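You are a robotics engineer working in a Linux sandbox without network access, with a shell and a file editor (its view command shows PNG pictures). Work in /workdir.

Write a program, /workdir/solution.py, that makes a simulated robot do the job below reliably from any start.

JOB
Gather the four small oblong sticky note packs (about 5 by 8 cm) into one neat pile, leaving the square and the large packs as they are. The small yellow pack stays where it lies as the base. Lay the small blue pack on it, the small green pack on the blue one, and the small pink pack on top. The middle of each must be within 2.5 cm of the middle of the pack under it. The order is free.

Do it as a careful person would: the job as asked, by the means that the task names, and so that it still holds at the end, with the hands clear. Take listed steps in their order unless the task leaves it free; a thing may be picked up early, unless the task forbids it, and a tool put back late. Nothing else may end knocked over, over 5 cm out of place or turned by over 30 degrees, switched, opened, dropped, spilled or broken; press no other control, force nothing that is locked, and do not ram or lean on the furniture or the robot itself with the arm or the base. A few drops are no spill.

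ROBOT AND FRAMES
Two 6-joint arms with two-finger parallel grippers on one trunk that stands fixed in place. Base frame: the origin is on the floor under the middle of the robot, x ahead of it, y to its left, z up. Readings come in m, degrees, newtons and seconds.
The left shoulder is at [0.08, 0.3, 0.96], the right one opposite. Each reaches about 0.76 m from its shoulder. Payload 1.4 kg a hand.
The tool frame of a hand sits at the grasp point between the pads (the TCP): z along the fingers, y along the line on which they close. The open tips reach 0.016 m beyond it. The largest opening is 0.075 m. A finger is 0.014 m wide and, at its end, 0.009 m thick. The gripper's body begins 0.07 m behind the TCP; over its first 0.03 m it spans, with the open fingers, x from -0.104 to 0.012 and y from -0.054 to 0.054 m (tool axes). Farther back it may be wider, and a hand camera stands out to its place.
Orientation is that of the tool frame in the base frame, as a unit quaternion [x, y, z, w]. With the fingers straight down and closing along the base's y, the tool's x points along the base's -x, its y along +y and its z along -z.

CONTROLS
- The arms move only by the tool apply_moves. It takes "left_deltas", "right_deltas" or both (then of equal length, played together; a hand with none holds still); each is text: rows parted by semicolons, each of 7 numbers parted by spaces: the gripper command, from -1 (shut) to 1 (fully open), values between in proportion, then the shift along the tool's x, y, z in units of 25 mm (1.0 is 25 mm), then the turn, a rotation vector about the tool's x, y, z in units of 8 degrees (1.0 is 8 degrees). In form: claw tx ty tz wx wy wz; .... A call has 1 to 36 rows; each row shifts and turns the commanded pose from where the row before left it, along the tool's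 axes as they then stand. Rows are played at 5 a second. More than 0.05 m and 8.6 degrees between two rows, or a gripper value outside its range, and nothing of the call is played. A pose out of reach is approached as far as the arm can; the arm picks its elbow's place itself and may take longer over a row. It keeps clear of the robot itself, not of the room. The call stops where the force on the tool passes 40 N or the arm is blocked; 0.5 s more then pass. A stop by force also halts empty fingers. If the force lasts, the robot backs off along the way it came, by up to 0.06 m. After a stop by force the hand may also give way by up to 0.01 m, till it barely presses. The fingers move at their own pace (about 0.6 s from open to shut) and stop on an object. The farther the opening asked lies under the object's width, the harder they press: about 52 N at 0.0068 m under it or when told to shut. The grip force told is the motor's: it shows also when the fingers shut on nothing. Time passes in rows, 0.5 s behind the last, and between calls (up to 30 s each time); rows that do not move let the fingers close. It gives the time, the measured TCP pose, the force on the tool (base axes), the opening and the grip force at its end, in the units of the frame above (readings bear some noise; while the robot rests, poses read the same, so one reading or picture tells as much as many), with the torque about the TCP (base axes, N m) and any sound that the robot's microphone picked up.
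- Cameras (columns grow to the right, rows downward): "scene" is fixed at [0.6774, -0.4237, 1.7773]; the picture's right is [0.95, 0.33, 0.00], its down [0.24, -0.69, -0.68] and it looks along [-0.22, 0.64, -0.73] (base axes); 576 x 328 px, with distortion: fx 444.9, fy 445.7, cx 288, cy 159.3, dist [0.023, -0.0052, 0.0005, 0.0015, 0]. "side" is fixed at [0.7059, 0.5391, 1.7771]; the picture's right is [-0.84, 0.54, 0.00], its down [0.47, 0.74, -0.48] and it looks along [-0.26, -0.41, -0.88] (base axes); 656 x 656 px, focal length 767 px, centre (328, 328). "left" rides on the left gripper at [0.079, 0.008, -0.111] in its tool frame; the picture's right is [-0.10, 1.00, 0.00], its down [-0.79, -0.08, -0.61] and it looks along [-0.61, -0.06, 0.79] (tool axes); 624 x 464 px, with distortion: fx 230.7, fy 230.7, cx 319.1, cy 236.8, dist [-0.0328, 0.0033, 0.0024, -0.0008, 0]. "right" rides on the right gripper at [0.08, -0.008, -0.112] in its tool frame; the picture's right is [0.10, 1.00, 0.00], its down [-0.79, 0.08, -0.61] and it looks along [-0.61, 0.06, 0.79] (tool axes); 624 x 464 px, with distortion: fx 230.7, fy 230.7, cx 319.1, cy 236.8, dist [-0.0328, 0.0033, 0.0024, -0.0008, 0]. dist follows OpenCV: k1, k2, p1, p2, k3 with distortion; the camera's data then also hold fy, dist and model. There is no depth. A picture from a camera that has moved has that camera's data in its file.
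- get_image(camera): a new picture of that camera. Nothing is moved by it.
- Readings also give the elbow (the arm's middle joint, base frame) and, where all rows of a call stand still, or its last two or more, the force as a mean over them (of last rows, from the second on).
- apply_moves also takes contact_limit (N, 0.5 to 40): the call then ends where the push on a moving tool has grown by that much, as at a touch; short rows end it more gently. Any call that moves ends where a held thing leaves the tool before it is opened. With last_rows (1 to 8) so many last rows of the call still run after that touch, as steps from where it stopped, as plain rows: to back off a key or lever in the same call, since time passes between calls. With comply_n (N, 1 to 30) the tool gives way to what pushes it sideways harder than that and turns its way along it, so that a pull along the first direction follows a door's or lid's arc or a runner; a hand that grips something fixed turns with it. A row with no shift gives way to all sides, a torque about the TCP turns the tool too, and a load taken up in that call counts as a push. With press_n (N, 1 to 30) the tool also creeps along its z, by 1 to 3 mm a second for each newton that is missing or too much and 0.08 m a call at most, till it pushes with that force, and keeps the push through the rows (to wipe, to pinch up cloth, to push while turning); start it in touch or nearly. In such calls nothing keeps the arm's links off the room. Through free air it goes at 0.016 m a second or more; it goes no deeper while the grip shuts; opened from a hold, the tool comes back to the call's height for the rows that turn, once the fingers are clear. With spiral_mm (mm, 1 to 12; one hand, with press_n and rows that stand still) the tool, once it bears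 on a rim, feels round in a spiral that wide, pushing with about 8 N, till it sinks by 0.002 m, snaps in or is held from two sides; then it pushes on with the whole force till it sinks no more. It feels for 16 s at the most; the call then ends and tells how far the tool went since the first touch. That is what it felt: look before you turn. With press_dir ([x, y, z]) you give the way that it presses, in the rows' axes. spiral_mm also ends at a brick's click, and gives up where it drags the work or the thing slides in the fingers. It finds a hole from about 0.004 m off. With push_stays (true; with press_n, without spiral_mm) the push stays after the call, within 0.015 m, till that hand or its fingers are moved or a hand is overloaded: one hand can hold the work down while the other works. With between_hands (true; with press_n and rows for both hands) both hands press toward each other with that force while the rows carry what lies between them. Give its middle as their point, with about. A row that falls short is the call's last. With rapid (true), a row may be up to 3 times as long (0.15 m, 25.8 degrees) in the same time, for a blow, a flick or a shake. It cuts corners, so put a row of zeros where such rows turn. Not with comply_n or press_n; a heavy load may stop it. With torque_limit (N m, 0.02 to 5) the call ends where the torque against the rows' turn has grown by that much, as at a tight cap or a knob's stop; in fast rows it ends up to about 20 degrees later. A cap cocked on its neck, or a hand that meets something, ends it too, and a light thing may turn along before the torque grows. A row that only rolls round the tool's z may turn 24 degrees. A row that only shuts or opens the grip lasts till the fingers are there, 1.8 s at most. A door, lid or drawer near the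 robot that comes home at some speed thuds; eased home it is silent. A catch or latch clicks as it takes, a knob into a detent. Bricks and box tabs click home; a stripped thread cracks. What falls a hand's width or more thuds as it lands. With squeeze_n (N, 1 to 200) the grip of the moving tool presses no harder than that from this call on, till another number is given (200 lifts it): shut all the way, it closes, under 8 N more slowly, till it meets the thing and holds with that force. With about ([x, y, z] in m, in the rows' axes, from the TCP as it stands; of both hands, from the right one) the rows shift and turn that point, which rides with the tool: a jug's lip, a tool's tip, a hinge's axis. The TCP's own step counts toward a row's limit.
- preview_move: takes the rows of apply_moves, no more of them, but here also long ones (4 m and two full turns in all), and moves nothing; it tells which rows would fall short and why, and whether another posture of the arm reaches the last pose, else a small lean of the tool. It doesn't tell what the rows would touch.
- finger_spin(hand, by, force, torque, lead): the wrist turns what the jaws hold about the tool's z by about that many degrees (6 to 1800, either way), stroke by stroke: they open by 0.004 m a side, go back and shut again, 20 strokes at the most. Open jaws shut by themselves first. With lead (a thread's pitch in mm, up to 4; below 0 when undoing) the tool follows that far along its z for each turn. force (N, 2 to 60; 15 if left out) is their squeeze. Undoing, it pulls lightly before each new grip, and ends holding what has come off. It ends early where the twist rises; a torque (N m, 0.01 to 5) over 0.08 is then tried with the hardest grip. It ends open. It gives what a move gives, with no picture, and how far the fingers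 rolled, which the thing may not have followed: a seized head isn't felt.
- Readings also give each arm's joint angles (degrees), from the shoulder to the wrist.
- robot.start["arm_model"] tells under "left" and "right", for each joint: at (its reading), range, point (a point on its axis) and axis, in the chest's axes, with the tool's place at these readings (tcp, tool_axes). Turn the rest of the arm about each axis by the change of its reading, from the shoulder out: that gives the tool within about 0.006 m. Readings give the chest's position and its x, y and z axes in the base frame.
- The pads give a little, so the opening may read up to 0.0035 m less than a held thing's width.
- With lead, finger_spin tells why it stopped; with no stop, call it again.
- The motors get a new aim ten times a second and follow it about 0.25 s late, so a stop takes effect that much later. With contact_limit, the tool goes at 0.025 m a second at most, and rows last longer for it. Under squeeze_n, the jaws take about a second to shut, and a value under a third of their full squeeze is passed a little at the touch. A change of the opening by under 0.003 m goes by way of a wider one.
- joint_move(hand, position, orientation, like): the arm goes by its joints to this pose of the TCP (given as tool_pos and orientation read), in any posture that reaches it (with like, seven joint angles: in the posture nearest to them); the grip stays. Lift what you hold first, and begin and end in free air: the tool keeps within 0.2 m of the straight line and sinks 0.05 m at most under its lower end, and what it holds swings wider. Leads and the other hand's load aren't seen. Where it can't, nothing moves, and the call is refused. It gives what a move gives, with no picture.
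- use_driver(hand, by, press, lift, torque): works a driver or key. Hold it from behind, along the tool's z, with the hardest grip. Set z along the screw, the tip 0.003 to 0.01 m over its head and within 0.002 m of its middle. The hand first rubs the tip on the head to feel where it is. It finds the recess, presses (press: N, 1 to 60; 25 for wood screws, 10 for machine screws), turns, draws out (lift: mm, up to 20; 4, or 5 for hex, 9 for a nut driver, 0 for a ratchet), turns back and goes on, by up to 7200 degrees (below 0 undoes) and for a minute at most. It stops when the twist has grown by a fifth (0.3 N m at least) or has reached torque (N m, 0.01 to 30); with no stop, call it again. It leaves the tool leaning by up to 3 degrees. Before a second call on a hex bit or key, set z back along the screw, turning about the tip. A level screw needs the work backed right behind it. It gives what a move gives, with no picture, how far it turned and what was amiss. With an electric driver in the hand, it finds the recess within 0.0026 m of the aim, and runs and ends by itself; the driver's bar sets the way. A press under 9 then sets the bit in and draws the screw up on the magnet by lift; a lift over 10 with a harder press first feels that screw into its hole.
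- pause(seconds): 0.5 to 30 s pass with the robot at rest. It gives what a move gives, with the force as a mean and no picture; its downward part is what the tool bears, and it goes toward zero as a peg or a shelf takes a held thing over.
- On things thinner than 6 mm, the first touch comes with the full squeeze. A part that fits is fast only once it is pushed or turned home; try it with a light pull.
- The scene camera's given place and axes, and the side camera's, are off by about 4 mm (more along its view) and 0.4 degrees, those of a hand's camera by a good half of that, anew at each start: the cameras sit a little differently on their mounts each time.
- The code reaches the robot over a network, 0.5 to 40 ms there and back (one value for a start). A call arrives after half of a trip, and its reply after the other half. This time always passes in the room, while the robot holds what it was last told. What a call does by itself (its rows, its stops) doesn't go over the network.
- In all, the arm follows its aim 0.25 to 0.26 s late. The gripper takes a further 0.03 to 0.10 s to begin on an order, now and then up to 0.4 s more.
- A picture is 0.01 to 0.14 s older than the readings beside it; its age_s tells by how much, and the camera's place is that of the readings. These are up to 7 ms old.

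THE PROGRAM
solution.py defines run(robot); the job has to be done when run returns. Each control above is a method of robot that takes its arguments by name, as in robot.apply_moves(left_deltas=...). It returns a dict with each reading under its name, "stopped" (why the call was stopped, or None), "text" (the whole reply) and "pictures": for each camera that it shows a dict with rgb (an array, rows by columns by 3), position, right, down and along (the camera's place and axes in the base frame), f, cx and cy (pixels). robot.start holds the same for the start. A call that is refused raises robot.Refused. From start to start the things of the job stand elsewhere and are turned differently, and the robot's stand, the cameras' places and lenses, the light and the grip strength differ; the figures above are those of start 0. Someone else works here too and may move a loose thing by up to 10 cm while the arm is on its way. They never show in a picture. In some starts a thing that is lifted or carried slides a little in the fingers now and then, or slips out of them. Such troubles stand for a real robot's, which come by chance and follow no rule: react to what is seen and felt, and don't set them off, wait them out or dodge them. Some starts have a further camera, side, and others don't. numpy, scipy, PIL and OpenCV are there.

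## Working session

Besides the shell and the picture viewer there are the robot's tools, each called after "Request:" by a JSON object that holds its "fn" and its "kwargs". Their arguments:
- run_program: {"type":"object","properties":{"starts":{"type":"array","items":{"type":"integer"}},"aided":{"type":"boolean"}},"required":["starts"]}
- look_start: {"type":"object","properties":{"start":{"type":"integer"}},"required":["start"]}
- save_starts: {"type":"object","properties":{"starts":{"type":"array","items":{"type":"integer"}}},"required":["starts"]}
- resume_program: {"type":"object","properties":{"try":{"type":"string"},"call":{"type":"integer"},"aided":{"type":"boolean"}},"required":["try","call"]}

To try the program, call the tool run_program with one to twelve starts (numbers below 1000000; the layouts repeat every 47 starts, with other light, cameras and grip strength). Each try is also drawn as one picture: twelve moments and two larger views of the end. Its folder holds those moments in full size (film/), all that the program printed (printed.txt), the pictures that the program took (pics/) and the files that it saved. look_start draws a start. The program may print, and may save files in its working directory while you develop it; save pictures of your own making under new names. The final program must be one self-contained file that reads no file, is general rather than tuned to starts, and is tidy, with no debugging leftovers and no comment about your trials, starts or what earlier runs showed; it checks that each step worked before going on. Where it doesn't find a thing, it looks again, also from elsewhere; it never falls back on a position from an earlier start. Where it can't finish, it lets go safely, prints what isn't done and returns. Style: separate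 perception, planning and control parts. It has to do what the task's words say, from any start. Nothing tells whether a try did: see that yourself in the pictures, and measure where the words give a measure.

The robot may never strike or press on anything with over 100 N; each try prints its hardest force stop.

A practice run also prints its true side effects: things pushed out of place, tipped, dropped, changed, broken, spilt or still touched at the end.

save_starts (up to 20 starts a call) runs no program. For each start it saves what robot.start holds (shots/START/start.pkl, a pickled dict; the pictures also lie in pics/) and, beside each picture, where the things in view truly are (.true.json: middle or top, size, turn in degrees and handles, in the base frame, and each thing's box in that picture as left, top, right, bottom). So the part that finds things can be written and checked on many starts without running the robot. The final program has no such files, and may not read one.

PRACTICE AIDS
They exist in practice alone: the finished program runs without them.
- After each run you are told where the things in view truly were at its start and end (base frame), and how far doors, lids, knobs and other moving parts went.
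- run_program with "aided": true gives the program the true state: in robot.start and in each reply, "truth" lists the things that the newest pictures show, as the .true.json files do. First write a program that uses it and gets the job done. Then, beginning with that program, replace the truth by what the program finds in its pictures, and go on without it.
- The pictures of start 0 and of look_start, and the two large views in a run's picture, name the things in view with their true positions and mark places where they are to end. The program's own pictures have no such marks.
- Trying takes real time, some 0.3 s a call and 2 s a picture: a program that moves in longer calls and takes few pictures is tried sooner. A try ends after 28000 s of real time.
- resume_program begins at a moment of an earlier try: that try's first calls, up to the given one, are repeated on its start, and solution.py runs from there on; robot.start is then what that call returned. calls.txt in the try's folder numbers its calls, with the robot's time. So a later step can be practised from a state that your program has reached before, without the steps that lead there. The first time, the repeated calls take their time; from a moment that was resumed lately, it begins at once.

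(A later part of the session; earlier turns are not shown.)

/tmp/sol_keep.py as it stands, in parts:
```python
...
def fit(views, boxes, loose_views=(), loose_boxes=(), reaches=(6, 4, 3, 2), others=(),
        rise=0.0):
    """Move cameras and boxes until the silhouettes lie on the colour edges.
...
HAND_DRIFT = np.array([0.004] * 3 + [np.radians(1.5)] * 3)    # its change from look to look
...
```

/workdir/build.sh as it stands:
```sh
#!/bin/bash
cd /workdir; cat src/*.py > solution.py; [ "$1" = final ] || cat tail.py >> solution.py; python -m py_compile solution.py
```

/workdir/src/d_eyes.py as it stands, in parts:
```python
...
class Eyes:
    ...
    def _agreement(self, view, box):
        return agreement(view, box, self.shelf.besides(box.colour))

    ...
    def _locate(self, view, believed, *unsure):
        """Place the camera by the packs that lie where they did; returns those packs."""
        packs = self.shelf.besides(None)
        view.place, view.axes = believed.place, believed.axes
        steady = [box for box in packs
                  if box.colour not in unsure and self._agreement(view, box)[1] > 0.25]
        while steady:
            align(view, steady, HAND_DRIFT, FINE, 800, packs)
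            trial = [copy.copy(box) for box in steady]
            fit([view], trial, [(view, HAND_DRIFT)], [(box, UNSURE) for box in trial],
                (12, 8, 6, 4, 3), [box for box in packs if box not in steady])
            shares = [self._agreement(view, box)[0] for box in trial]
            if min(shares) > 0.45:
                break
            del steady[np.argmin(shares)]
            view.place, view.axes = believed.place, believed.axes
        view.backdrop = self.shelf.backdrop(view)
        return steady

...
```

```bash
cd /workdir && cat sm.py ev.py; diff old/src3/d_eyes.py src/d_eyes.py
```

```text
# summary of runs with a prefix: sm.py 014
import sys,glob,re,numpy as np
P=r'([bygp])\[(-?\d+) (-?\d+) (-?\d+) y(-?\d+) l(\d+)\]'
for d in sorted(sum((glob.glob(f'/workdir/runs/{a}_*') for a in sys.argv[1:]),[]),key=lambda d:int(d.split('start')[1])):
    L=open(d+'/dbg.txt').read().split('\n');seq='';T={};T0=None;cur=None
    for l in L:
        m=re.match(r'== (\w+) ?(\w?)',l)
        if m:
            seq+=' '+{'survey':'S','seek':'SEEK','inspect':'i','push':'PUSH','pick':'k','place':'pl','leave':'L'}.get(m[1],m[1])+(m[2] if m[1] in('pick','push') else '')
            if m[1] in('pick','push'): nxt=m[2]
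        if l.startswith(('     set_opening','     sweep')): cur=nxt
        if l.startswith('    chart'): seq+='c'
        if 'STOPPED' in l: seq+=' SLIP' if 'left the tool' in l else ' STOP'
        if 'SHORT' in l: seq+=' SHORT'
        if 'BIGMOVED' in l: seq+=' BIG'
        if 'LOST' in l: seq+='?'
        if l.startswith(('start','       true')):
            N={m[0]:np.array(m[1:],float) for m in re.findall(P,l)}
            for c,v in N.items():
                if c in T and c!=cur and np.hypot(*(v-T[c])[:2])>5: seq+=' <%s%.0f>'%(c,np.hypot(*(v-T[c])[:2]))
            T.update(N);T0=T0 or dict(T)
    lag=[float(re.search(r'aim-read \[(.*?)\]',l)[1].split()[2]) for l in L if 'aim-read' in l]
    res=' '.join('%.0f/%.0f'%(np.hypot(*(T[b]-T[a])[:2]),(T[b]-T[a])[2]) for a,b in ('yb','bg','gp'))+' y%.0f'%np.hypot(*(T['y']-T0['y'])[:2]) if len(T)==4 and 'y' in T0 else ''
    print(d.split('/')[-1],'S' if 'side' in L[0] else '-','lag %.0f..%.0f'%(min(lag,default=0),max(lag,default=0)),'|',res,'|',seq)
# offline score of looks with a held pack, against the truth
from dev import *
import re,multiprocessing as mp
OFF={'blue':(0,0),'yellow':(0,.004),'green':(.003,0),'pink':(0,.003)}
def cases(prefixes,held):
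    out=[]
    for p in prefixes:
        for d in sorted(glob.glob(f'runs/{p}_*')):
            if d[5:] in('015_start17','015_start22','015_start28'): continue
            for l in open(d+'/dbg.txt'):
                m=re.match(r'    look (\d+)',l)
                if m and ('held' in l)==held: out.append((d[5:],int(m[1])))
    return out
def true_foot(c,t):
    return np.array(t['centre'])-0.005*UP+rotation(UP*np.radians(t['yaw']))@[*OFF[c],0]
def one(case):
    cv2.setNumThreads(1)
    e,a,pic=load_look(*case);e.look(*a);T=smalls(pic.get('truth',[]));h=e.shelf.height
    if e.held is None or e.held.colour not in T: return None
    c=e.held.colour;under=COLOURS[COLOURS.index(c)-1]
    if under not in T or under not in e.shelf.packs: return None
    return np.r_[1000*((e.carried.foot-e.shelf.packs[under].foot)-(true_foot(c,T[c])-true_foot(under,T[under]))),len(e.seen)]
def pile(case):
    cv2.setNumThreads(1)
    e,a,pic=load_look(*case);e.look(*a);T=smalls(pic.get('truth',[]));P=e.shelf.packs;r=[]
    for lo,up in zip(COLOURS,LAYERS):
        if lo in T and up in T and lo in P and up in P and 0.005<T[up]['centre'][2]-T[lo]['centre'][2]<0.015 and np.hypot(*(np.array(T[up]['centre'])-T[lo]['centre'])[:2])<0.04:
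            r.append(np.r_[1000*((P[up].foot-P[lo].foot)-(true_foot(up,T[up])-true_foot(lo,T[lo]))),COLOURS.index(up)])
    return r
if __name__=='__main__':
    pre=sys.argv[2:]
    with mp.Pool(2) as pool:
        if 'h' in sys.argv[1]:
            C=cases(pre,True);R=pool.map(one,C);ok=[(c,r) for c,r in zip(C,R) if r is not None];E=np.array([r for _,r in ok])
            print('held',len(E),'of',len(C),'mean',E[:,:3].mean(0),'rms',np.sqrt((E[:,:3]**2).mean(0)))
            for k in np.argsort(-np.linalg.norm(E[:,:3],axis=1))[:6]: print('  ',ok[k][0],E[k])
        if 'p' in sys.argv[1]:
            C=[c for c in cases(pre,False) if pickle.load(open(f'runs/{c[0]}/look{c[1]:02d}.pkl','rb'))[1]];R=pool.map(pile,C);ok=[(c,x) for c,r in zip(C,R) for x in r];E=np.array([r for _,r in ok])
            for k in (1,2,3): print('pile',k,(E[:,3]==k).sum(),'mean',E[E[:,3]==k,:2].mean(0),'rms',np.sqrt((E[E[:,3]==k,:2]**2).mean(0)))
            for k in np.argsort(-np.linalg.norm(E[:,:2],axis=1))[:8]: print('  ',ok[k][0],E[k])
94a95
> UNSURE = freedom(0.002, yaw=0.03)            # how well the map knows a pack that hasn't moved
112a114,119
>     def holding(self):
>         """Whether a pack is between the fingers; one that has slipped out counts as lost."""
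>         if self.held is not None and self.arm.gap < 0.8 * WRAPPED[1]:
>             self.lost[self.held.colour], self.held = self.carried, None
>         return self.held is not None
> 
172c179
<         if self.held is not None:
---
>         if self.holding():
184,185c191,195
<             if box not in steady + found and self._doubtful(view, box):
<                 again = self._find(view, box, steady)
---
>             if box in steady + found or self._agreement(view, box)[1] < 0.25:
>                 continue
>             if lying_on(box, shelf.besides(None) + list(self.lost.values())):
>                 steady += self._follow_covered(view, box)
>             elif again := self._find(view, box, steady):
187,188c197,198
<                 if not again and self._absent(view, box):
<                     self.lose(box.colour)
---
>             elif self._absent(view, box):
>                 self.lose(box.colour)
190c200
<             [(box, freedom(0.002, yaw=0.03)) for box in steady]
---
>             [(box, UNSURE) for box in steady]
202,206d211
<     def _doubtful(self, view, box):
<         """Whether enough of a pack is in view, with nothing on it, to judge it by its edges."""
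<         return self._agreement(view, box)[1] > 0.3 and not lying_on(
<             box, self.shelf.besides(None) + list(self.lost.values()))
< 
221,222c226,229
<             fit([view], steady, [(view, HAND_DRIFT)], (), (8, 6, 4, 3), packs)
<             shares = [self._agreement(view, box)[0] for box in steady]
---
>             trial = [copy.copy(box) for box in steady]
>             fit([view], trial, [(view, HAND_DRIFT)], [(box, UNSURE) for box in trial],
>                 (12, 8, 6, 4, 3), [box for box in packs if box not in steady])
>             shares = [self._agreement(view, box)[0] for box in trial]
233a241
>         close.tint = {colour: 1.4 * tint for colour, tint in view.tint.items()}   # it is in shade
245a254,268
> 
>     def _follow_covered(self, view, last):
>         """Measure anew a pack that was nudged under another; returns [] or [it]."""
>         others = self.shelf.besides(last.colour)
> 
>         def nudged(draws):
>             return Pose(last.foot + draws * [1, 1, 0], rotation(times(draws[:, 2], UP)) @ last.axes)
> 
>         box = search(view, last, nudged, np.array([0.005, 0.005, 0.08]), lying_on(last, others),
>                      tries=400)
>         fit([view], [box], (), [(box, freedom(0.004, yaw=0.06))], (5, 4, 3, 2), others)
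>         if self._agreement(view, box)[0] < 0.6:
>             return []
>         self.shelf.packs[box.colour] = box
>         return [box]
```

```bash
cd /workdir && cp -r src old/src4 && python - <<'E'
p='src/d_eyes.py';s=open(p).read()
old=s[s.index("            trial = [copy.copy(box) for box in steady]"):s.index("            if min(shares) > 0.45:")]
s=s.replace(old,"""            fit([view], steady, [(view, HAND_DRIFT)], (), (8, 6, 4, 3), packs)
            shares = [self._agreement(view, box)[0] for box in steady]
""")
open(p,'w').write(s)
E
./build.sh && OMP_NUM_THREADS=1 python ev.py hp 014 015 023; python sm.py 023
```

```text
held 57 of 57 mean [-0.5 -0.5  0.4] rms [3.8 1.4 2. ]
   ('015_start4', 8) [22.9 -1.7  1.4  3. ]
   ('015_start6', 3) [-1.1  1.  13.   3. ]
   ('015_start4', 7) [ 9.7 -2.8  4.3  3. ]
   ('023_start13', 3) [-5.6 -7.2  4.6  2. ]
   ('015_start4', 3) [-5.7 -0.1 -0.4  1. ]
   ('023_start12', 7) [-3.1 -2.8  0.4  3. ]
pile 1 80 mean [-0.4 -0. ] rms [1.4 1.1]
pile 2 56 mean [-0.3  0. ] rms [0.8 1. ]
pile 3 34 mean [-0.2  0.1] rms [0.7 0.9]
   ('014_start27', 4) [-5.5 -6.   0.   1. ]
   ('014_start27', 13) [-4.6  0.7  0.   1. ]
   ('014_start27', 9) [-4.4  0.8  0.   1. ]
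   ('015_start8', 11) [3.2 0.1 0.  1. ]
   ('023_start12', 4) [2.6 1.6 0.  1. ]
   ('023_start11', 13) [ 1.5  2.6 -1.   3. ]
   ('014_start5', 12) [-2.5  1.7  0.   1. ]
   ('015_start4', 9) [-2.8 -0.9  0.   1. ]
023_start9 S lag -13..6 | 5/10 4/10 6/11 y0 |  Sc kb pl i kg pl i kp pl i i L
023_start10 S lag -15..6 | 5/10 2/10 1/11 y3 |  Sc kb pl i kg pl i kp pl i i L
023_start11 S lag -13..4 | 10/10 3/10 6/11 y1 |  Sc kb pl SLIP i kg pl i kp pl i i L
023_start12 S lag -14..5 | 8/10 4/10 5/11 y0 |  Sc kb pl i kg pl i kp pl SLIP i kp pl i i L
023_start13 S lag -21..9 | 18/10 2/10 4/11 y5 |  Sc kb pl i <y5> kg pl i kp pl i i L
023_start14 S lag -12..8 | 6/10 3/10 7/11 y0 |  Sc kb pl i kg pl i kp pl i i L
023_start17 S lag -20..8 | 2/10 4/10 2/11 y0 |  Sc kb pl i PUSHg kg i PUSHg kg pl SLIP i kg pl i PUSHp kp pl i i L
023_start22 S lag -14..9 | 4/10 4/10 4/11 y0 |  Sc PUSHb kb pl SLIP i kb pl SLIP i kb pl i kg pl i kp pl i i L
```

Request:
{"fn": "run_program", "kwargs": {"starts": [15,16,18,19,20,21,23,24,25,26,36,39], "aided": true}}

```text
start 15: the program ran to its end; ended at 132 s after 65 calls; force stops 0; side effects: none; picture: runs/024_start15/film.png
truly, at the start (base frame, m): small sticky note pack middle [0.609, 0.167, 0.925], turned -171.0 degrees; small sticky note pack middle [0.642, 0.332, 0.925], turned -82.0 degrees; small sticky note pack middle [0.534, 0.089, 0.925], turned 9.0 degrees; small sticky note pack middle [0.548, 0.349, 0.925], turned 86.0 degrees; bottle cap middle [0.545, 0.315, 0.826], turned -87.0 degrees; bottle cap middle [0.545, 0.251, 0.826], turned -91.0 degrees; bottle cap middle [0.545, 0.188, 0.826], turned -89.0 degrees; bottle cap middle [0.597, 0.208, 0.826], turned -90.0 degrees; rice wine bottle middle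 [0.545, 0.315, 0.731], turned -87.0 degrees; bottle cap middle [0.545, 0.124, 0.826], turned -94.0 degrees; rice wine bottle middle [0.545, 0.251, 0.731], turned -91.0 degrees; rice wine bottle middle [0.545, 0.188, 0.731], turned -89.0 degrees; bottle cap middle [0.597, 0.143, 0.826], turned -86.0 degrees; lid middle [0.56, 0.435, 0.722], turned -100.0 degrees; extra large sticky note pack middle [0.585, 0.486, 0.925], turned -73.0 degrees; large sticky note pack middle [0.577, 0.51, 0.935], turned -82.0 degrees
truly, at the end (base frame, m): small sticky note pack middle [0.645, 0.32, 0.935], turned 156.0 degrees; small sticky note pack middle [0.642, 0.332, 0.925], turned -82.0 degrees; small sticky note pack middle [0.645, 0.327, 0.945], turned -5.0 degrees; small sticky note pack middle [0.651, 0.331, 0.956], turned -5.0 degrees; extra large sticky note pack middle [0.585, 0.486, 0.925], turned -73.0 degrees; large sticky note pack middle [0.577, 0.51, 0.935], turned -82.0 degrees; bottle cap middle [0.545, 0.315, 0.826], turned -87.0 degrees; bottle cap middle [0.545, 0.251, 0.826], turned -91.0 degrees; large sticky note pack middle [0.737, 0.344, 0.925], turned -84.0 degrees; bottle cap middle [0.545, 0.188, 0.826], turned -89.0 degrees; bottle cap middle [0.597, 0.208, 0.826], turned -90.0 degrees; large sticky note pack middle [0.743, 0.229, 0.935], turned -90.0 degrees; large sticky note pack middle [0.738, 0.222, 0.925], turned -85.0 degrees; square sticky note pack middle [0.691, 0.5, 0.925], turned -105.0 degrees; face mask pouch middle [0.586, -0.238, 1.003], turned -94.0 degrees; face mask pouch middle [0.593, -0.346, 1.001], turned -98.0 degrees
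The four small packs are piled: yellow, blue, green, pink.

start 16: the program ran to its end; ended at 134 s after 85 calls; force stops 0; side effects: none; picture: runs/024_start16/film.png
truly, at the start (base frame, m): small sticky note pack middle [0.562, 0.25, 0.925], turned 64.0 degrees; small sticky note pack middle [0.64, 0.394, 0.925], turned 105.0 degrees; small sticky note pack middle [0.587, 0.141, 0.925], turned 32.0 degrees; small sticky note pack middle [0.527, 0.407, 0.925], turned -178.0 degrees; bottle cap middle [0.545, 0.301, 0.826], turned -91.0 degrees; bottle cap middle [0.545, 0.365, 0.826], turned -87.0 degrees; bottle cap middle [0.545, 0.238, 0.826], turned -89.0 degrees; bottle cap middle [0.545, 0.174, 0.826], turned -94.0 degrees; bottle cap middle [0.597, 0.258, 0.826], turned -90.0 degrees; rice wine bottle middle [0.545, 0.301, 0.731], turned -91.0 degrees; bottle cap middle [0.597, 0.193, 0.826], turned -86.0 degrees; rice wine bottle middle [0.545, 0.365, 0.731], turned -87.0 degrees; rice wine bottle middle [0.545, 0.238, 0.731], turned -89.0 degrees; bottle cap middle [0.545, 0.111, 0.826], turned -85.0 degrees; rice wine bottle middle [0.545, 0.174, 0.731], turned -94.0 degrees; rice wine bottle middle [0.597, 0.258, 0.731], turned -90.0 degrees
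truly, at the end (base frame, m): small sticky note pack middle [0.635, 0.393, 0.935], turned -6.0 degrees; small sticky note pack middle [0.64, 0.394, 0.925], turned 105.0 degrees; small sticky note pack middle [0.633, 0.394, 0.945], turned -6.0 degrees; small sticky note pack middle [0.638, 0.396, 0.956], turned 174.0 degrees; extra large sticky note pack middle [0.585, 0.536, 0.925], turned -73.0 degrees; large sticky note pack middle [0.577, 0.56, 0.935], turned -82.0 degrees; large sticky note pack middle [0.737, 0.394, 0.925], turned -84.0 degrees; bottle cap middle [0.545, 0.238, 0.826], turned -89.0 degrees; bottle cap middle [0.597, 0.258, 0.826], turned -90.0 degrees; large sticky note pack middle [0.743, 0.279, 0.935], turned -90.0 degrees; large sticky note pack middle [0.738, 0.272, 0.925], turned -85.0 degrees; square sticky note pack middle [0.691, 0.55, 0.925], turned -105.0 degrees; face mask pouch middle [0.593, -0.296, 1.001], turned -98.0 degrees; bottle cap middle [0.597, 0.193, 0.826], turned -86.0 degrees; bottle cap middle [0.545, 0.174, 0.826], turned -94.0 degrees; face mask pouch middle [0.586, -0.188, 1.003], turned -94.0 degrees
The four small packs are piled: yellow, blue, green, pink.

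start 18: the program ran to its end; ended at 162 s after 80 calls; force stops 0; side effects: none; picture: runs/024_start18/film.png
truly, at the start (base frame, m): small sticky note pack middle [0.476, 0.235, 0.925], turned -111.0 degrees; small sticky note pack middle [0.582, 0.367, 0.925], turned -67.0 degrees; small sticky note pack middle [0.485, 0.045, 0.925], turned -66.0 degrees; small sticky note pack middle [0.494, 0.385, 0.925], turned -90.0 degrees; bottle cap middle [0.495, 0.301, 0.826], turned -91.0 degrees; bottle cap middle [0.495, 0.365, 0.826], turned -87.0 degrees; bottle cap middle [0.495, 0.238, 0.826], turned -89.0 degrees; bottle cap middle [0.495, 0.174, 0.826], turned -94.0 degrees; face mask pouch middle [0.543, -0.296, 1.001], turned -98.0 degrees; bottle cap middle [0.547, 0.258, 0.826], turned -90.0 degrees; rice wine bottle middle [0.495, 0.301, 0.731], turned -91.0 degrees; rice wine bottle middle [0.495, 0.365, 0.731], turned -87.0 degrees; face mask pouch middle [0.536, -0.188, 1.003], turned -94.0 degrees; rice wine bottle middle [0.495, 0.238, 0.731], turned -89.0 degrees; bottle cap middle [0.547, 0.193, 0.826], turned -86.0 degrees; bottle cap middle [0.495, 0.111, 0.826], turned -85.0 degrees
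truly, at the end (base frame, m): small sticky note pack middle [0.589, 0.362, 0.935], turned 136.0 degrees; small sticky note pack middle [0.582, 0.365, 0.925], turned -66.0 degrees; small sticky note pack middle [0.588, 0.368, 0.945], turned -46.0 degrees; small sticky note pack middle [0.593, 0.372, 0.956], turned 136.0 degrees; extra large sticky note pack middle [0.535, 0.536, 0.925], turned -73.0 degrees; large sticky note pack middle [0.687, 0.394, 0.925], turned -84.0 degrees; large sticky note pack middle [0.527, 0.56, 0.935], turned -82.0 degrees; large sticky note pack middle [0.693, 0.279, 0.935], turned -90.0 degrees; large sticky note pack middle [0.688, 0.272, 0.925], turned -85.0 degrees; face mask pouch middle [0.543, -0.296, 1.001], turned -98.0 degrees; bottle cap middle [0.547, 0.258, 0.826], turned -90.0 degrees; bottle cap middle [0.495, 0.238, 0.826], turned -89.0 degrees; face mask pouch middle [0.536, -0.188, 1.003], turned -94.0 degrees; square sticky note pack middle [0.641, 0.55, 0.925], turned -105.0 degrees; bottle cap middle [0.547, 0.193, 0.826], turned -86.0 degrees; bottle cap middle [0.495, 0.174, 0.826], turned -94.0 degrees
The four small packs are piled: yellow, blue, green, pink.

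start 19: the program ran to its end; ended at 150 s after 76 calls; force stops 0; side effects: none; picture: runs/024_start19/film.png
truly, at the start (base frame, m): small sticky note pack middle [0.515, 0.2, 0.925], turned 149.0 degrees; small sticky note pack middle [0.592, 0.332, 0.925], turned -82.0 degrees; small sticky note pack middle [0.498, 0.002, 0.925], turned -88.0 degrees; small sticky note pack middle [0.482, 0.333, 0.925], turned 34.0 degrees; bottle cap middle [0.495, 0.315, 0.826], turned -87.0 degrees; bottle cap middle [0.495, 0.251, 0.826], turned -91.0 degrees; bottle cap middle [0.495, 0.188, 0.826], turned -89.0 degrees; face mask pouch middle [0.536, -0.238, 1.003], turned -94.0 degrees; face mask pouch middle [0.543, -0.346, 1.001], turned -98.0 degrees; rice wine bottle middle [0.495, 0.315, 0.731], turned -87.0 degrees; rice wine bottle middle [0.495, 0.251, 0.731], turned -91.0 degrees; bottle cap middle [0.495, 0.124, 0.826], turned -94.0 degrees; bottle cap middle [0.547, 0.208, 0.826], turned -90.0 degrees; rice wine bottle middle [0.495, 0.188, 0.731], turned -89.0 degrees; bottle cap middle [0.547, 0.143, 0.826], turned -86.0 degrees; lid middle [0.51, 0.435, 0.722], turned -100.0 degrees
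truly, at the end (base frame, m): small sticky note pack middle [0.597, 0.331, 0.935], turned 126.0 degrees; small sticky note pack middle [0.592, 0.332, 0.925], turned -82.0 degrees; small sticky note pack middle [0.595, 0.333, 0.945], turned -53.0 degrees; small sticky note pack middle [0.595, 0.329, 0.956], turned -49.0 degrees; extra large sticky note pack middle [0.535, 0.486, 0.925], turned -73.0 degrees; large sticky note pack middle [0.527, 0.51, 0.935], turned -82.0 degrees; large sticky note pack middle [0.687, 0.344, 0.925], turned -84.0 degrees; large sticky note pack middle [0.693, 0.229, 0.935], turned -90.0 degrees; large sticky note pack middle [0.688, 0.222, 0.925], turned -85.0 degrees; face mask pouch middle [0.536, -0.238, 1.003], turned -94.0 degrees; face mask pouch middle [0.543, -0.346, 1.001], turned -98.0 degrees; square sticky note pack middle [0.641, 0.5, 0.925], turned -105.0 degrees; bottle cap middle [0.547, 0.208, 0.826], turned -90.0 degrees; bottle cap middle [0.495, 0.188, 0.826], turned -89.0 degrees; bottle cap middle [0.547, 0.143, 0.826], turned -86.0 degrees; face mask pouch middle [0.587, -0.221, 0.998], turned -92.0 degrees
The four small packs are piled: yellow, blue, green, pink.

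start 20: the program ran to its end; ended at 138 s after 75 calls; force stops 0; side effects: none; picture: runs/024_start20/film.png
truly, at the start (base frame, m): small sticky note pack middle [0.515, 0.198, 0.925], turned 53.0 degrees; small sticky note pack middle [0.582, 0.305, 0.925], turned 102.0 degrees; small sticky note pack middle [0.517, 0.101, 0.925], turned 15.0 degrees; small sticky note pack middle [0.492, 0.336, 0.925], turned 81.0 degrees; bottle cap middle [0.495, 0.315, 0.826], turned -87.0 degrees; bottle cap middle [0.495, 0.251, 0.826], turned -91.0 degrees; bottle cap middle [0.495, 0.188, 0.826], turned -89.0 degrees; rice wine bottle middle [0.495, 0.315, 0.731], turned -87.0 degrees; face mask pouch middle [0.536, -0.238, 1.003], turned -94.0 degrees; face mask pouch middle [0.543, -0.346, 1.001], turned -98.0 degrees; rice wine bottle middle [0.495, 0.251, 0.731], turned -91.0 degrees; bottle cap middle [0.495, 0.124, 0.826], turned -94.0 degrees; bottle cap middle [0.547, 0.208, 0.826], turned -90.0 degrees; rice wine bottle middle [0.495, 0.188, 0.731], turned -89.0 degrees; lid middle [0.51, 0.435, 0.722], turned -100.0 degrees; bottle cap middle [0.547, 0.143, 0.826], turned -86.0 degrees
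truly, at the end (base frame, m): small sticky note pack middle [0.578, 0.303, 0.935], turned -64.0 degrees; small sticky note pack middle [0.582, 0.305, 0.925], turned 102.0 degrees; small sticky note pack middle [0.577, 0.305, 0.945], turned -62.0 degrees; small sticky note pack middle [0.577, 0.299, 0.956], turned -61.0 degrees; extra large sticky note pack middle [0.535, 0.486, 0.925], turned -73.0 degrees; bottle cap middle [0.495, 0.315, 0.826], turned -87.0 degrees; large sticky note pack middle [0.687, 0.344, 0.925], turned -84.0 degrees; bottle cap middle [0.495, 0.251, 0.826], turned -91.0 degrees; large sticky note pack middle [0.527, 0.51, 0.935], turned -82.0 degrees; large sticky note pack middle [0.693, 0.229, 0.935], turned -90.0 degrees; large sticky note pack middle [0.688, 0.222, 0.925], turned -85.0 degrees; face mask pouch middle [0.536, -0.238, 1.003], turned -94.0 degrees; face mask pouch middle [0.543, -0.346, 1.001], turned -98.0 degrees; bottle cap middle [0.547, 0.208, 0.826], turned -90.0 degrees; bottle cap middle [0.495, 0.188, 0.826], turned -89.0 degrees; square sticky note pack middle [0.641, 0.5, 0.925], turned -105.0 degrees
The four small packs are piled: yellow, blue, green, pink.

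start 21: the program ran to its end; ended at 148 s after 73 calls; force stops 0; side effects: none; picture: runs/024_start21/film.png
truly, at the start (base frame, m): small sticky note pack middle [0.513, 0.177, 0.925], turned -28.0 degrees; small sticky note pack middle [0.592, 0.332, 0.925], turned -82.0 degrees; small sticky note pack middle [0.474, 0.015, 0.925], turned 90.0 degrees; small sticky note pack middle [0.49, 0.34, 0.925], turned -49.0 degrees; bottle cap middle [0.495, 0.315, 0.826], turned -87.0 degrees; bottle cap middle [0.495, 0.251, 0.826], turned -91.0 degrees; bottle cap middle [0.495, 0.188, 0.826], turned -89.0 degrees; face mask pouch middle [0.536, -0.238, 1.003], turned -94.0 degrees; face mask pouch middle [0.543, -0.346, 1.001], turned -98.0 degrees; rice wine bottle middle [0.495, 0.315, 0.731], turned -87.0 degrees; rice wine bottle middle [0.495, 0.251, 0.731], turned -91.0 degrees; bottle cap middle [0.495, 0.124, 0.826], turned -94.0 degrees; bottle cap middle [0.547, 0.208, 0.826], turned -90.0 degrees; rice wine bottle middle [0.495, 0.188, 0.731], turned -89.0 degrees; bottle cap middle [0.547, 0.143, 0.826], turned -86.0 degrees; lid middle [0.51, 0.435, 0.722], turned -100.0 degrees
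truly, at the end (base frame, m): small sticky note pack middle [0.595, 0.332, 0.935], turned -56.0 degrees; small sticky note pack middle [0.592, 0.332, 0.925], turned -82.0 degrees; small sticky note pack middle [0.598, 0.329, 0.945], turned 126.0 degrees; small sticky note pack middle [0.595, 0.33, 0.956], turned -50.0 degrees; extra large sticky note pack middle [0.535, 0.486, 0.925], turned -73.0 degrees; large sticky note pack middle [0.527, 0.51, 0.935], turned -82.0 degrees; large sticky note pack middle [0.687, 0.344, 0.925], turned -84.0 degrees; large sticky note pack middle [0.693, 0.229, 0.935], turned -90.0 degrees; large sticky note pack middle [0.688, 0.222, 0.925], turned -85.0 degrees; face mask pouch middle [0.536, -0.238, 1.003], turned -94.0 degrees; face mask pouch middle [0.543, -0.346, 1.001], turned -98.0 degrees; square sticky note pack middle [0.641, 0.5, 0.925], turned -105.0 degrees; bottle cap middle [0.547, 0.208, 0.826], turned -90.0 degrees; bottle cap middle [0.495, 0.188, 0.826], turned -89.0 degrees; bottle cap middle [0.547, 0.143, 0.826], turned -86.0 degrees; face mask pouch middle [0.587, -0.221, 0.998], turned -92.0 degrees
The four small packs are piled: yellow, blue, green, pink.

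start 23: the program ran to its end; ended at 122 s after 71 calls; force stops 0; side effects: none; picture: runs/024_start23/film.png
truly, at the start (base frame, m): small sticky note pack middle [0.494, 0.199, 0.925], turned -85.0 degrees; small sticky note pack middle [0.592, 0.332, 0.925], turned -82.0 degrees; small sticky note pack middle [0.538, 0.094, 0.925], turned 93.0 degrees; small sticky note pack middle [0.489, 0.338, 0.925], turned 146.0 degrees; bottle cap middle [0.495, 0.315, 0.826], turned -87.0 degrees; bottle cap middle [0.495, 0.251, 0.826], turned -91.0 degrees; bottle cap middle [0.495, 0.188, 0.826], turned -89.0 degrees; face mask pouch middle [0.536, -0.238, 1.003], turned -94.0 degrees; rice wine bottle middle [0.495, 0.315, 0.731], turned -87.0 degrees; face mask pouch middle [0.543, -0.346, 1.001], turned -98.0 degrees; rice wine bottle middle [0.495, 0.251, 0.731], turned -91.0 degrees; bottle cap middle [0.547, 0.208, 0.826], turned -90.0 degrees; bottle cap middle [0.495, 0.124, 0.826], turned -94.0 degrees; rice wine bottle middle [0.495, 0.188, 0.731], turned -89.0 degrees; bottle cap middle [0.547, 0.143, 0.826], turned -86.0 degrees; extra large sticky note pack middle [0.535, 0.486, 0.925], turned -73.0 degrees
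truly, at the end (base frame, m): small sticky note pack middle [0.599, 0.328, 0.935], turned -53.0 degrees; small sticky note pack middle [0.592, 0.332, 0.925], turned -82.0 degrees; small sticky note pack middle [0.6, 0.327, 0.945], turned 132.0 degrees; small sticky note pack middle [0.6, 0.333, 0.956], turned 131.0 degrees; extra large sticky note pack middle [0.535, 0.486, 0.925], turned -73.0 degrees; large sticky note pack middle [0.527, 0.51, 0.935], turned -82.0 degrees; large sticky note pack middle [0.687, 0.344, 0.925], turned -84.0 degrees; large sticky note pack middle [0.693, 0.229, 0.935], turned -90.0 degrees; large sticky note pack middle [0.688, 0.222, 0.925], turned -85.0 degrees; bottle cap middle [0.495, 0.251, 0.826], turned -91.0 degrees; face mask pouch middle [0.536, -0.238, 1.003], turned -94.0 degrees; face mask pouch middle [0.543, -0.346, 1.001], turned -98.0 degrees; square sticky note pack middle [0.641, 0.5, 0.925], turned -105.0 degrees; bottle cap middle [0.547, 0.208, 0.826], turned -90.0 degrees; bottle cap middle [0.495, 0.188, 0.826], turned -89.0 degrees; face mask pouch middle [0.587, -0.221, 0.998], turned -92.0 degrees
The four small packs are piled: yellow, blue, green, pink.

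start 24: the program ran to its end; ended at 182 s after 75 calls; force stops 0; side effects: none; picture: runs/024_start24/film.png
truly, at the start (base frame, m): small sticky note pack middle [0.594, 0.199, 0.925], turned -85.0 degrees; small sticky note pack middle [0.692, 0.332, 0.925], turned -82.0 degrees; small sticky note pack middle [0.62, 0.102, 0.925], turned 25.0 degrees; small sticky note pack middle [0.587, 0.33, 0.925], turned 25.0 degrees; bottle cap middle [0.595, 0.315, 0.826], turned -87.0 degrees; bottle cap middle [0.595, 0.251, 0.826], turned -91.0 degrees; bottle cap middle [0.595, 0.188, 0.826], turned -89.0 degrees; face mask pouch middle [0.636, -0.238, 1.003], turned -94.0 degrees; face mask pouch middle [0.643, -0.346, 1.001], turned -98.0 degrees; rice wine bottle middle [0.595, 0.315, 0.731], turned -87.0 degrees; rice wine bottle middle [0.595, 0.251, 0.731], turned -91.0 degrees; bottle cap middle [0.595, 0.124, 0.826], turned -94.0 degrees; bottle cap middle [0.647, 0.208, 0.826], turned -90.0 degrees; rice wine bottle middle [0.595, 0.188, 0.731], turned -89.0 degrees; bottle cap middle [0.647, 0.143, 0.826], turned -86.0 degrees; extra large sticky note pack middle [0.635, 0.486, 0.925], turned -73.0 degrees
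truly, at the end (base frame, m): small sticky note pack middle [0.707, 0.338, 0.935], turned 6.0 degrees; small sticky note pack middle [0.692, 0.333, 0.925], turned -82.0 degrees; small sticky note pack middle [0.7, 0.336, 0.945], turned 4.0 degrees; small sticky note pack middle [0.704, 0.332, 0.956], turned 4.0 degrees; large sticky note pack middle [0.627, 0.51, 0.935], turned -82.0 degrees; extra large sticky note pack middle [0.635, 0.486, 0.925], turned -73.0 degrees; face mask pouch middle [0.636, -0.238, 1.003], turned -94.0 degrees; face mask pouch middle [0.643, -0.346, 1.001], turned -98.0 degrees; bottle cap middle [0.595, 0.188, 0.826], turned -89.0 degrees; bottle cap middle [0.647, 0.208, 0.826], turned -90.0 degrees; face mask pouch middle [0.687, -0.221, 0.998], turned -92.0 degrees; bottle cap middle [0.595, -0.066, 0.826], turned -86.0 degrees; bottle cap middle [0.595, 0.124, 0.826], turned -94.0 degrees; large sticky note pack middle [0.787, 0.344, 0.925], turned -84.0 degrees; bottle cap middle [0.647, 0.143, 0.826], turned -86.0 degrees; square sticky note pack middle [0.741, 0.5, 0.925], turned -105.0 degrees
The four small packs are piled: yellow, blue, green, pink.

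start 25: the program ran to its end; ended at 122 s after 72 calls; force stops 0; side effects: none; picture: runs/024_start25/film.png
truly, at the start (base frame, m): small sticky note pack middle [0.533, 0.237, 0.925], turned 145.0 degrees; small sticky note pack middle [0.588, 0.354, 0.925], turned 72.0 degrees; small sticky note pack middle [0.532, 0.12, 0.925], turned -27.0 degrees; small sticky note pack middle [0.494, 0.385, 0.925], turned -90.0 degrees; bottle cap middle [0.495, 0.301, 0.826], turned -91.0 degrees; bottle cap middle [0.495, 0.238, 0.826], turned -89.0 degrees; bottle cap middle [0.495, 0.365, 0.826], turned -87.0 degrees; bottle cap middle [0.495, 0.174, 0.826], turned -94.0 degrees; bottle cap middle [0.547, 0.258, 0.826], turned -90.0 degrees; face mask pouch middle [0.543, -0.296, 1.001], turned -98.0 degrees; rice wine bottle middle [0.495, 0.301, 0.731], turned -91.0 degrees; rice wine bottle middle [0.495, 0.238, 0.731], turned -89.0 degrees; rice wine bottle middle [0.495, 0.365, 0.731], turned -87.0 degrees; bottle cap middle [0.547, 0.193, 0.826], turned -86.0 degrees; face mask pouch middle [0.536, -0.188, 1.003], turned -94.0 degrees; bottle cap middle [0.495, 0.111, 0.826], turned -85.0 degrees
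truly, at the end (base frame, m): small sticky note pack middle [0.584, 0.355, 0.935], turned -116.0 degrees; small sticky note pack middle [0.588, 0.354, 0.925], turned 72.0 degrees; small sticky note pack middle [0.583, 0.351, 0.945], turned 63.0 degrees; small sticky note pack middle [0.58, 0.355, 0.956], turned -118.0 degrees; large sticky note pack middle [0.687, 0.394, 0.925], turned -84.0 degrees; large sticky note pack middle [0.693, 0.279, 0.935], turned -90.0 degrees; bottle cap middle [0.495, 0.301, 0.826], turned -91.0 degrees; extra large sticky note pack middle [0.535, 0.536, 0.925], turned -73.0 degrees; large sticky note pack middle [0.688, 0.272, 0.925], turned -85.0 degrees; face mask pouch middle [0.543, -0.296, 1.001], turned -98.0 degrees; large sticky note pack middle [0.527, 0.56, 0.935], turned -82.0 degrees; bottle cap middle [0.547, 0.258, 0.826], turned -90.0 degrees; bottle cap middle [0.495, 0.238, 0.826], turned -89.0 degrees; face mask pouch middle [0.536, -0.188, 1.003], turned -94.0 degrees; bottle cap middle [0.547, 0.193, 0.826], turned -86.0 degrees; square sticky note pack middle [0.641, 0.55, 0.925], turned -105.0 degrees
The four small packs are piled: yellow, blue, green, pink.

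start 26: the program ran to its end; ended at 161 s after 87 calls; force stops 0; side effects: none; picture: runs/024_start26/film.png
truly, at the start (base frame, m): small sticky note pack middle [0.558, 0.196, 0.925], turned -69.0 degrees; small sticky note pack middle [0.626, 0.335, 0.925], turned -76.0 degrees; small sticky note pack middle [0.535, 0.052, 0.925], turned 117.0 degrees; small sticky note pack middle [0.544, 0.335, 0.925], turned -90.0 degrees; bottle cap middle [0.545, 0.315, 0.826], turned -87.0 degrees; bottle cap middle [0.545, 0.251, 0.826], turned -91.0 degrees; bottle cap middle [0.545, 0.188, 0.826], turned -89.0 degrees; bottle cap middle [0.597, 0.208, 0.826], turned -90.0 degrees; rice wine bottle middle [0.545, 0.315, 0.731], turned -87.0 degrees; rice wine bottle middle [0.545, 0.251, 0.731], turned -91.0 degrees; bottle cap middle [0.545, 0.124, 0.826], turned -94.0 degrees; rice wine bottle middle [0.545, 0.188, 0.731], turned -89.0 degrees; bottle cap middle [0.597, 0.143, 0.826], turned -86.0 degrees; lid middle [0.56, 0.435, 0.722], turned -100.0 degrees; extra large sticky note pack middle [0.585, 0.486, 0.925], turned -73.0 degrees; large sticky note pack middle [0.577, 0.51, 0.935], turned -82.0 degrees
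truly, at the end (base frame, m): small sticky note pack middle [0.632, 0.334, 0.935], turned -41.0 degrees; small sticky note pack middle [0.626, 0.335, 0.925], turned -76.0 degrees; small sticky note pack middle [0.633, 0.334, 0.945], turned 141.0 degrees; small sticky note pack middle [0.632, 0.338, 0.956], turned 144.0 degrees; extra large sticky note pack middle [0.585, 0.486, 0.925], turned -73.0 degrees; large sticky note pack middle [0.577, 0.51, 0.935], turned -82.0 degrees; bottle cap middle [0.545, 0.315, 0.826], turned -87.0 degrees; bottle cap middle [0.545, 0.251, 0.826], turned -91.0 degrees; large sticky note pack middle [0.737, 0.344, 0.925], turned -84.0 degrees; bottle cap middle [0.545, 0.188, 0.826], turned -89.0 degrees; bottle cap middle [0.597, 0.208, 0.826], turned -90.0 degrees; large sticky note pack middle [0.743, 0.229, 0.935], turned -90.0 degrees; square sticky note pack middle [0.691, 0.5, 0.925], turned -105.0 degrees; large sticky note pack middle [0.738, 0.222, 0.925], turned -85.0 degrees; face mask pouch middle [0.586, -0.238, 1.003], turned -94.0 degrees; face mask pouch middle [0.593, -0.346, 1.001], turned -98.0 degrees
The four small packs are piled: yellow, blue, green, pink.

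start 36: the program ran to its end; ended at 163 s after 110 calls; force stops 0; side effects: none; picture: runs/024_start36/film.png
truly, at the start (base frame, m): small sticky note pack middle [0.614, 0.204, 0.925], turned -138.0 degrees; small sticky note pack middle [0.69, 0.32, 0.925], turned -102.0 degrees; small sticky note pack middle [0.649, 0.084, 0.925], turned -127.0 degrees; small sticky note pack middle [0.586, 0.341, 0.925], turned -20.0 degrees; bottle cap middle [0.595, 0.315, 0.826], turned -87.0 degrees; bottle cap middle [0.595, 0.251, 0.826], turned -91.0 degrees; bottle cap middle [0.595, 0.188, 0.826], turned -89.0 degrees; face mask pouch middle [0.636, -0.238, 1.003], turned -94.0 degrees; face mask pouch middle [0.643, -0.346, 1.001], turned -98.0 degrees; rice wine bottle middle [0.595, 0.315, 0.731], turned -87.0 degrees; rice wine bottle middle [0.595, 0.251, 0.731], turned -91.0 degrees; bottle cap middle [0.595, 0.124, 0.826], turned -94.0 degrees; bottle cap middle [0.647, 0.208, 0.826], turned -90.0 degrees; rice wine bottle middle [0.595, 0.188, 0.731], turned -89.0 degrees; lid middle [0.61, 0.435, 0.722], turned -100.0 degrees; bottle cap middle [0.647, 0.143, 0.826], turned -86.0 degrees
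truly, at the end (base frame, m): small sticky note pack middle [0.698, 0.318, 0.935], turned -161.0 degrees; small sticky note pack middle [0.69, 0.32, 0.925], turned -102.0 degrees; small sticky note pack middle [0.699, 0.318, 0.945], turned -169.0 degrees; small sticky note pack middle [0.699, 0.317, 0.956], turned 3.0 degrees; extra large sticky note pack middle [0.635, 0.486, 0.925], turned -73.0 degrees; large sticky note pack middle [0.627, 0.51, 0.935], turned -82.0 degrees; bottle cap middle [0.595, 0.251, 0.826], turned -91.0 degrees; face mask pouch middle [0.636, -0.238, 1.003], turned -94.0 degrees; face mask pouch middle [0.643, -0.346, 1.001], turned -98.0 degrees; bottle cap middle [0.595, 0.188, 0.826], turned -89.0 degrees; bottle cap middle [0.647, 0.208, 0.826], turned -90.0 degrees; large sticky note pack middle [0.787, 0.344, 0.925], turned -84.0 degrees; face mask pouch middle [0.687, -0.221, 0.998], turned -92.0 degrees; bottle cap middle [0.595, -0.066, 0.826], turned -86.0 degrees; bottle cap middle [0.595, 0.124, 0.826], turned -94.0 degrees; large sticky note pack middle [0.793, 0.229, 0.935], turned -90.0 degrees
The four small packs are piled: yellow, blue, green, pink.

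start 39: the program ran to its end; ended at 254 s after 137 calls; force stops 0; side effects: none; picture: runs/024_start39/film.png
truly, at the start (base frame, m): small sticky note pack middle [0.589, 0.195, 0.925], turned -100.0 degrees; small sticky note pack middle [0.623, 0.336, 0.925], turned 98.0 degrees; small sticky note pack middle [0.539, 0.024, 0.925], turned 96.0 degrees; small sticky note pack middle [0.544, 0.335, 0.925], turned -90.0 degrees; bottle cap middle [0.545, 0.315, 0.826], turned -87.0 degrees; bottle cap middle [0.545, 0.251, 0.826], turned -91.0 degrees; bottle cap middle [0.545, 0.188, 0.826], turned -89.0 degrees; bottle cap middle [0.597, 0.208, 0.826], turned -90.0 degrees; rice wine bottle middle [0.545, 0.315, 0.731], turned -87.0 degrees; rice wine bottle middle [0.545, 0.251, 0.731], turned -91.0 degrees; bottle cap middle [0.545, 0.124, 0.826], turned -94.0 degrees; rice wine bottle middle [0.545, 0.188, 0.731], turned -89.0 degrees; bottle cap middle [0.597, 0.143, 0.826], turned -86.0 degrees; lid middle [0.56, 0.435, 0.722], turned -100.0 degrees; extra large sticky note pack middle [0.585, 0.486, 0.925], turned -73.0 degrees; large sticky note pack middle [0.577, 0.51, 0.935], turned -82.0 degrees
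truly, at the end (base frame, m): small sticky note pack middle [0.623, 0.335, 0.935], turned -47.0 degrees; small sticky note pack middle [0.625, 0.335, 0.925], turned 98.0 degrees; small sticky note pack middle [0.633, 0.33, 0.945], turned 142.0 degrees; small sticky note pack middle [0.626, 0.329, 0.956], turned -40.0 degrees; extra large sticky note pack middle [0.585, 0.486, 0.925], turned -73.0 degrees; large sticky note pack middle [0.577, 0.51, 0.935], turned -82.0 degrees; bottle cap middle [0.545, 0.315, 0.826], turned -87.0 degrees; bottle cap middle [0.545, 0.251, 0.826], turned -91.0 degrees; large sticky note pack middle [0.737, 0.344, 0.925], turned -84.0 degrees; bottle cap middle [0.545, 0.188, 0.826], turned -89.0 degrees; bottle cap middle [0.597, 0.208, 0.826], turned -90.0 degrees; large sticky note pack middle [0.743, 0.229, 0.935], turned -90.0 degrees; large sticky note pack middle [0.738, 0.222, 0.925], turned -85.0 degrees; square sticky note pack middle [0.691, 0.5, 0.925], turned -105.0 degrees; face mask pouch middle [0.586, -0.238, 1.003], turned -94.0 degrees; face mask pouch middle [0.593, -0.346, 1.001], turned -98.0 degrees
The four small packs are piled: yellow, blue, green, pink.
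```

```bash
cd /workdir && python sm.py 024
```

```text
024_start15 S lag -9..5 | 12/10 7/10 7/11 y0 |  Sc kb pl SLIP i kg pl i kp pl i i L
024_start16 S lag -13..5 | 5/10 2/10 5/11 y0 |  Sc kb pl? SEEK? i kg pl i kp pl i i L
024_start18 S lag -23..5 | 8/10 6/10 6/11 y2 |  Sc kb pl i kg pl i kp pl i i L
024_start19 S lag -12..5 | 5/10 3/10 4/11 y0 |  Sc kb pl i kg pl i kp pl i i L
024_start20 S lag -12..6 | 4/10 2/10 6/11 y0 |  Sc kb pl i kg pl i kp pl i i L
024_start21 S lag -11..6 | 3/10 4/10 3/11 y0 |  Sc kb pl i kg pl i kp pl i i L
024_start23 S lag -10..5 | 8/10 1/10 6/11 y0 |  Sc kb pl i kg pl i kp pl i i L
024_start24 S lag -13..7 | 16/10 7/10 6/11 y1 |  Sc kb pl i kg pl i kp pl i i L
024_start25 S lag -12..6 | 4/10 4/10 5/11 y0 |  Sc kb pl i kg pl i kp pl i i L
024_start26 S lag -13..7 | 6/10 1/10 4/11 y0 |  Sc kb pl SLIP i kb pl i kg pl i kp pl i i L
024_start36 S lag -16..10 | 8/10 1/10 1/11 y0 |  Sc kb pl i PUSHg PUSHg kg pl i kp pl i i L
024_start39 S lag -17..5 | 2/10 11/10 7/11 y2 |  Sc PUSHb kb pl i kg pl i PUSHp PUSHp PUSHp <g6> kp pl <g6> i i L
```

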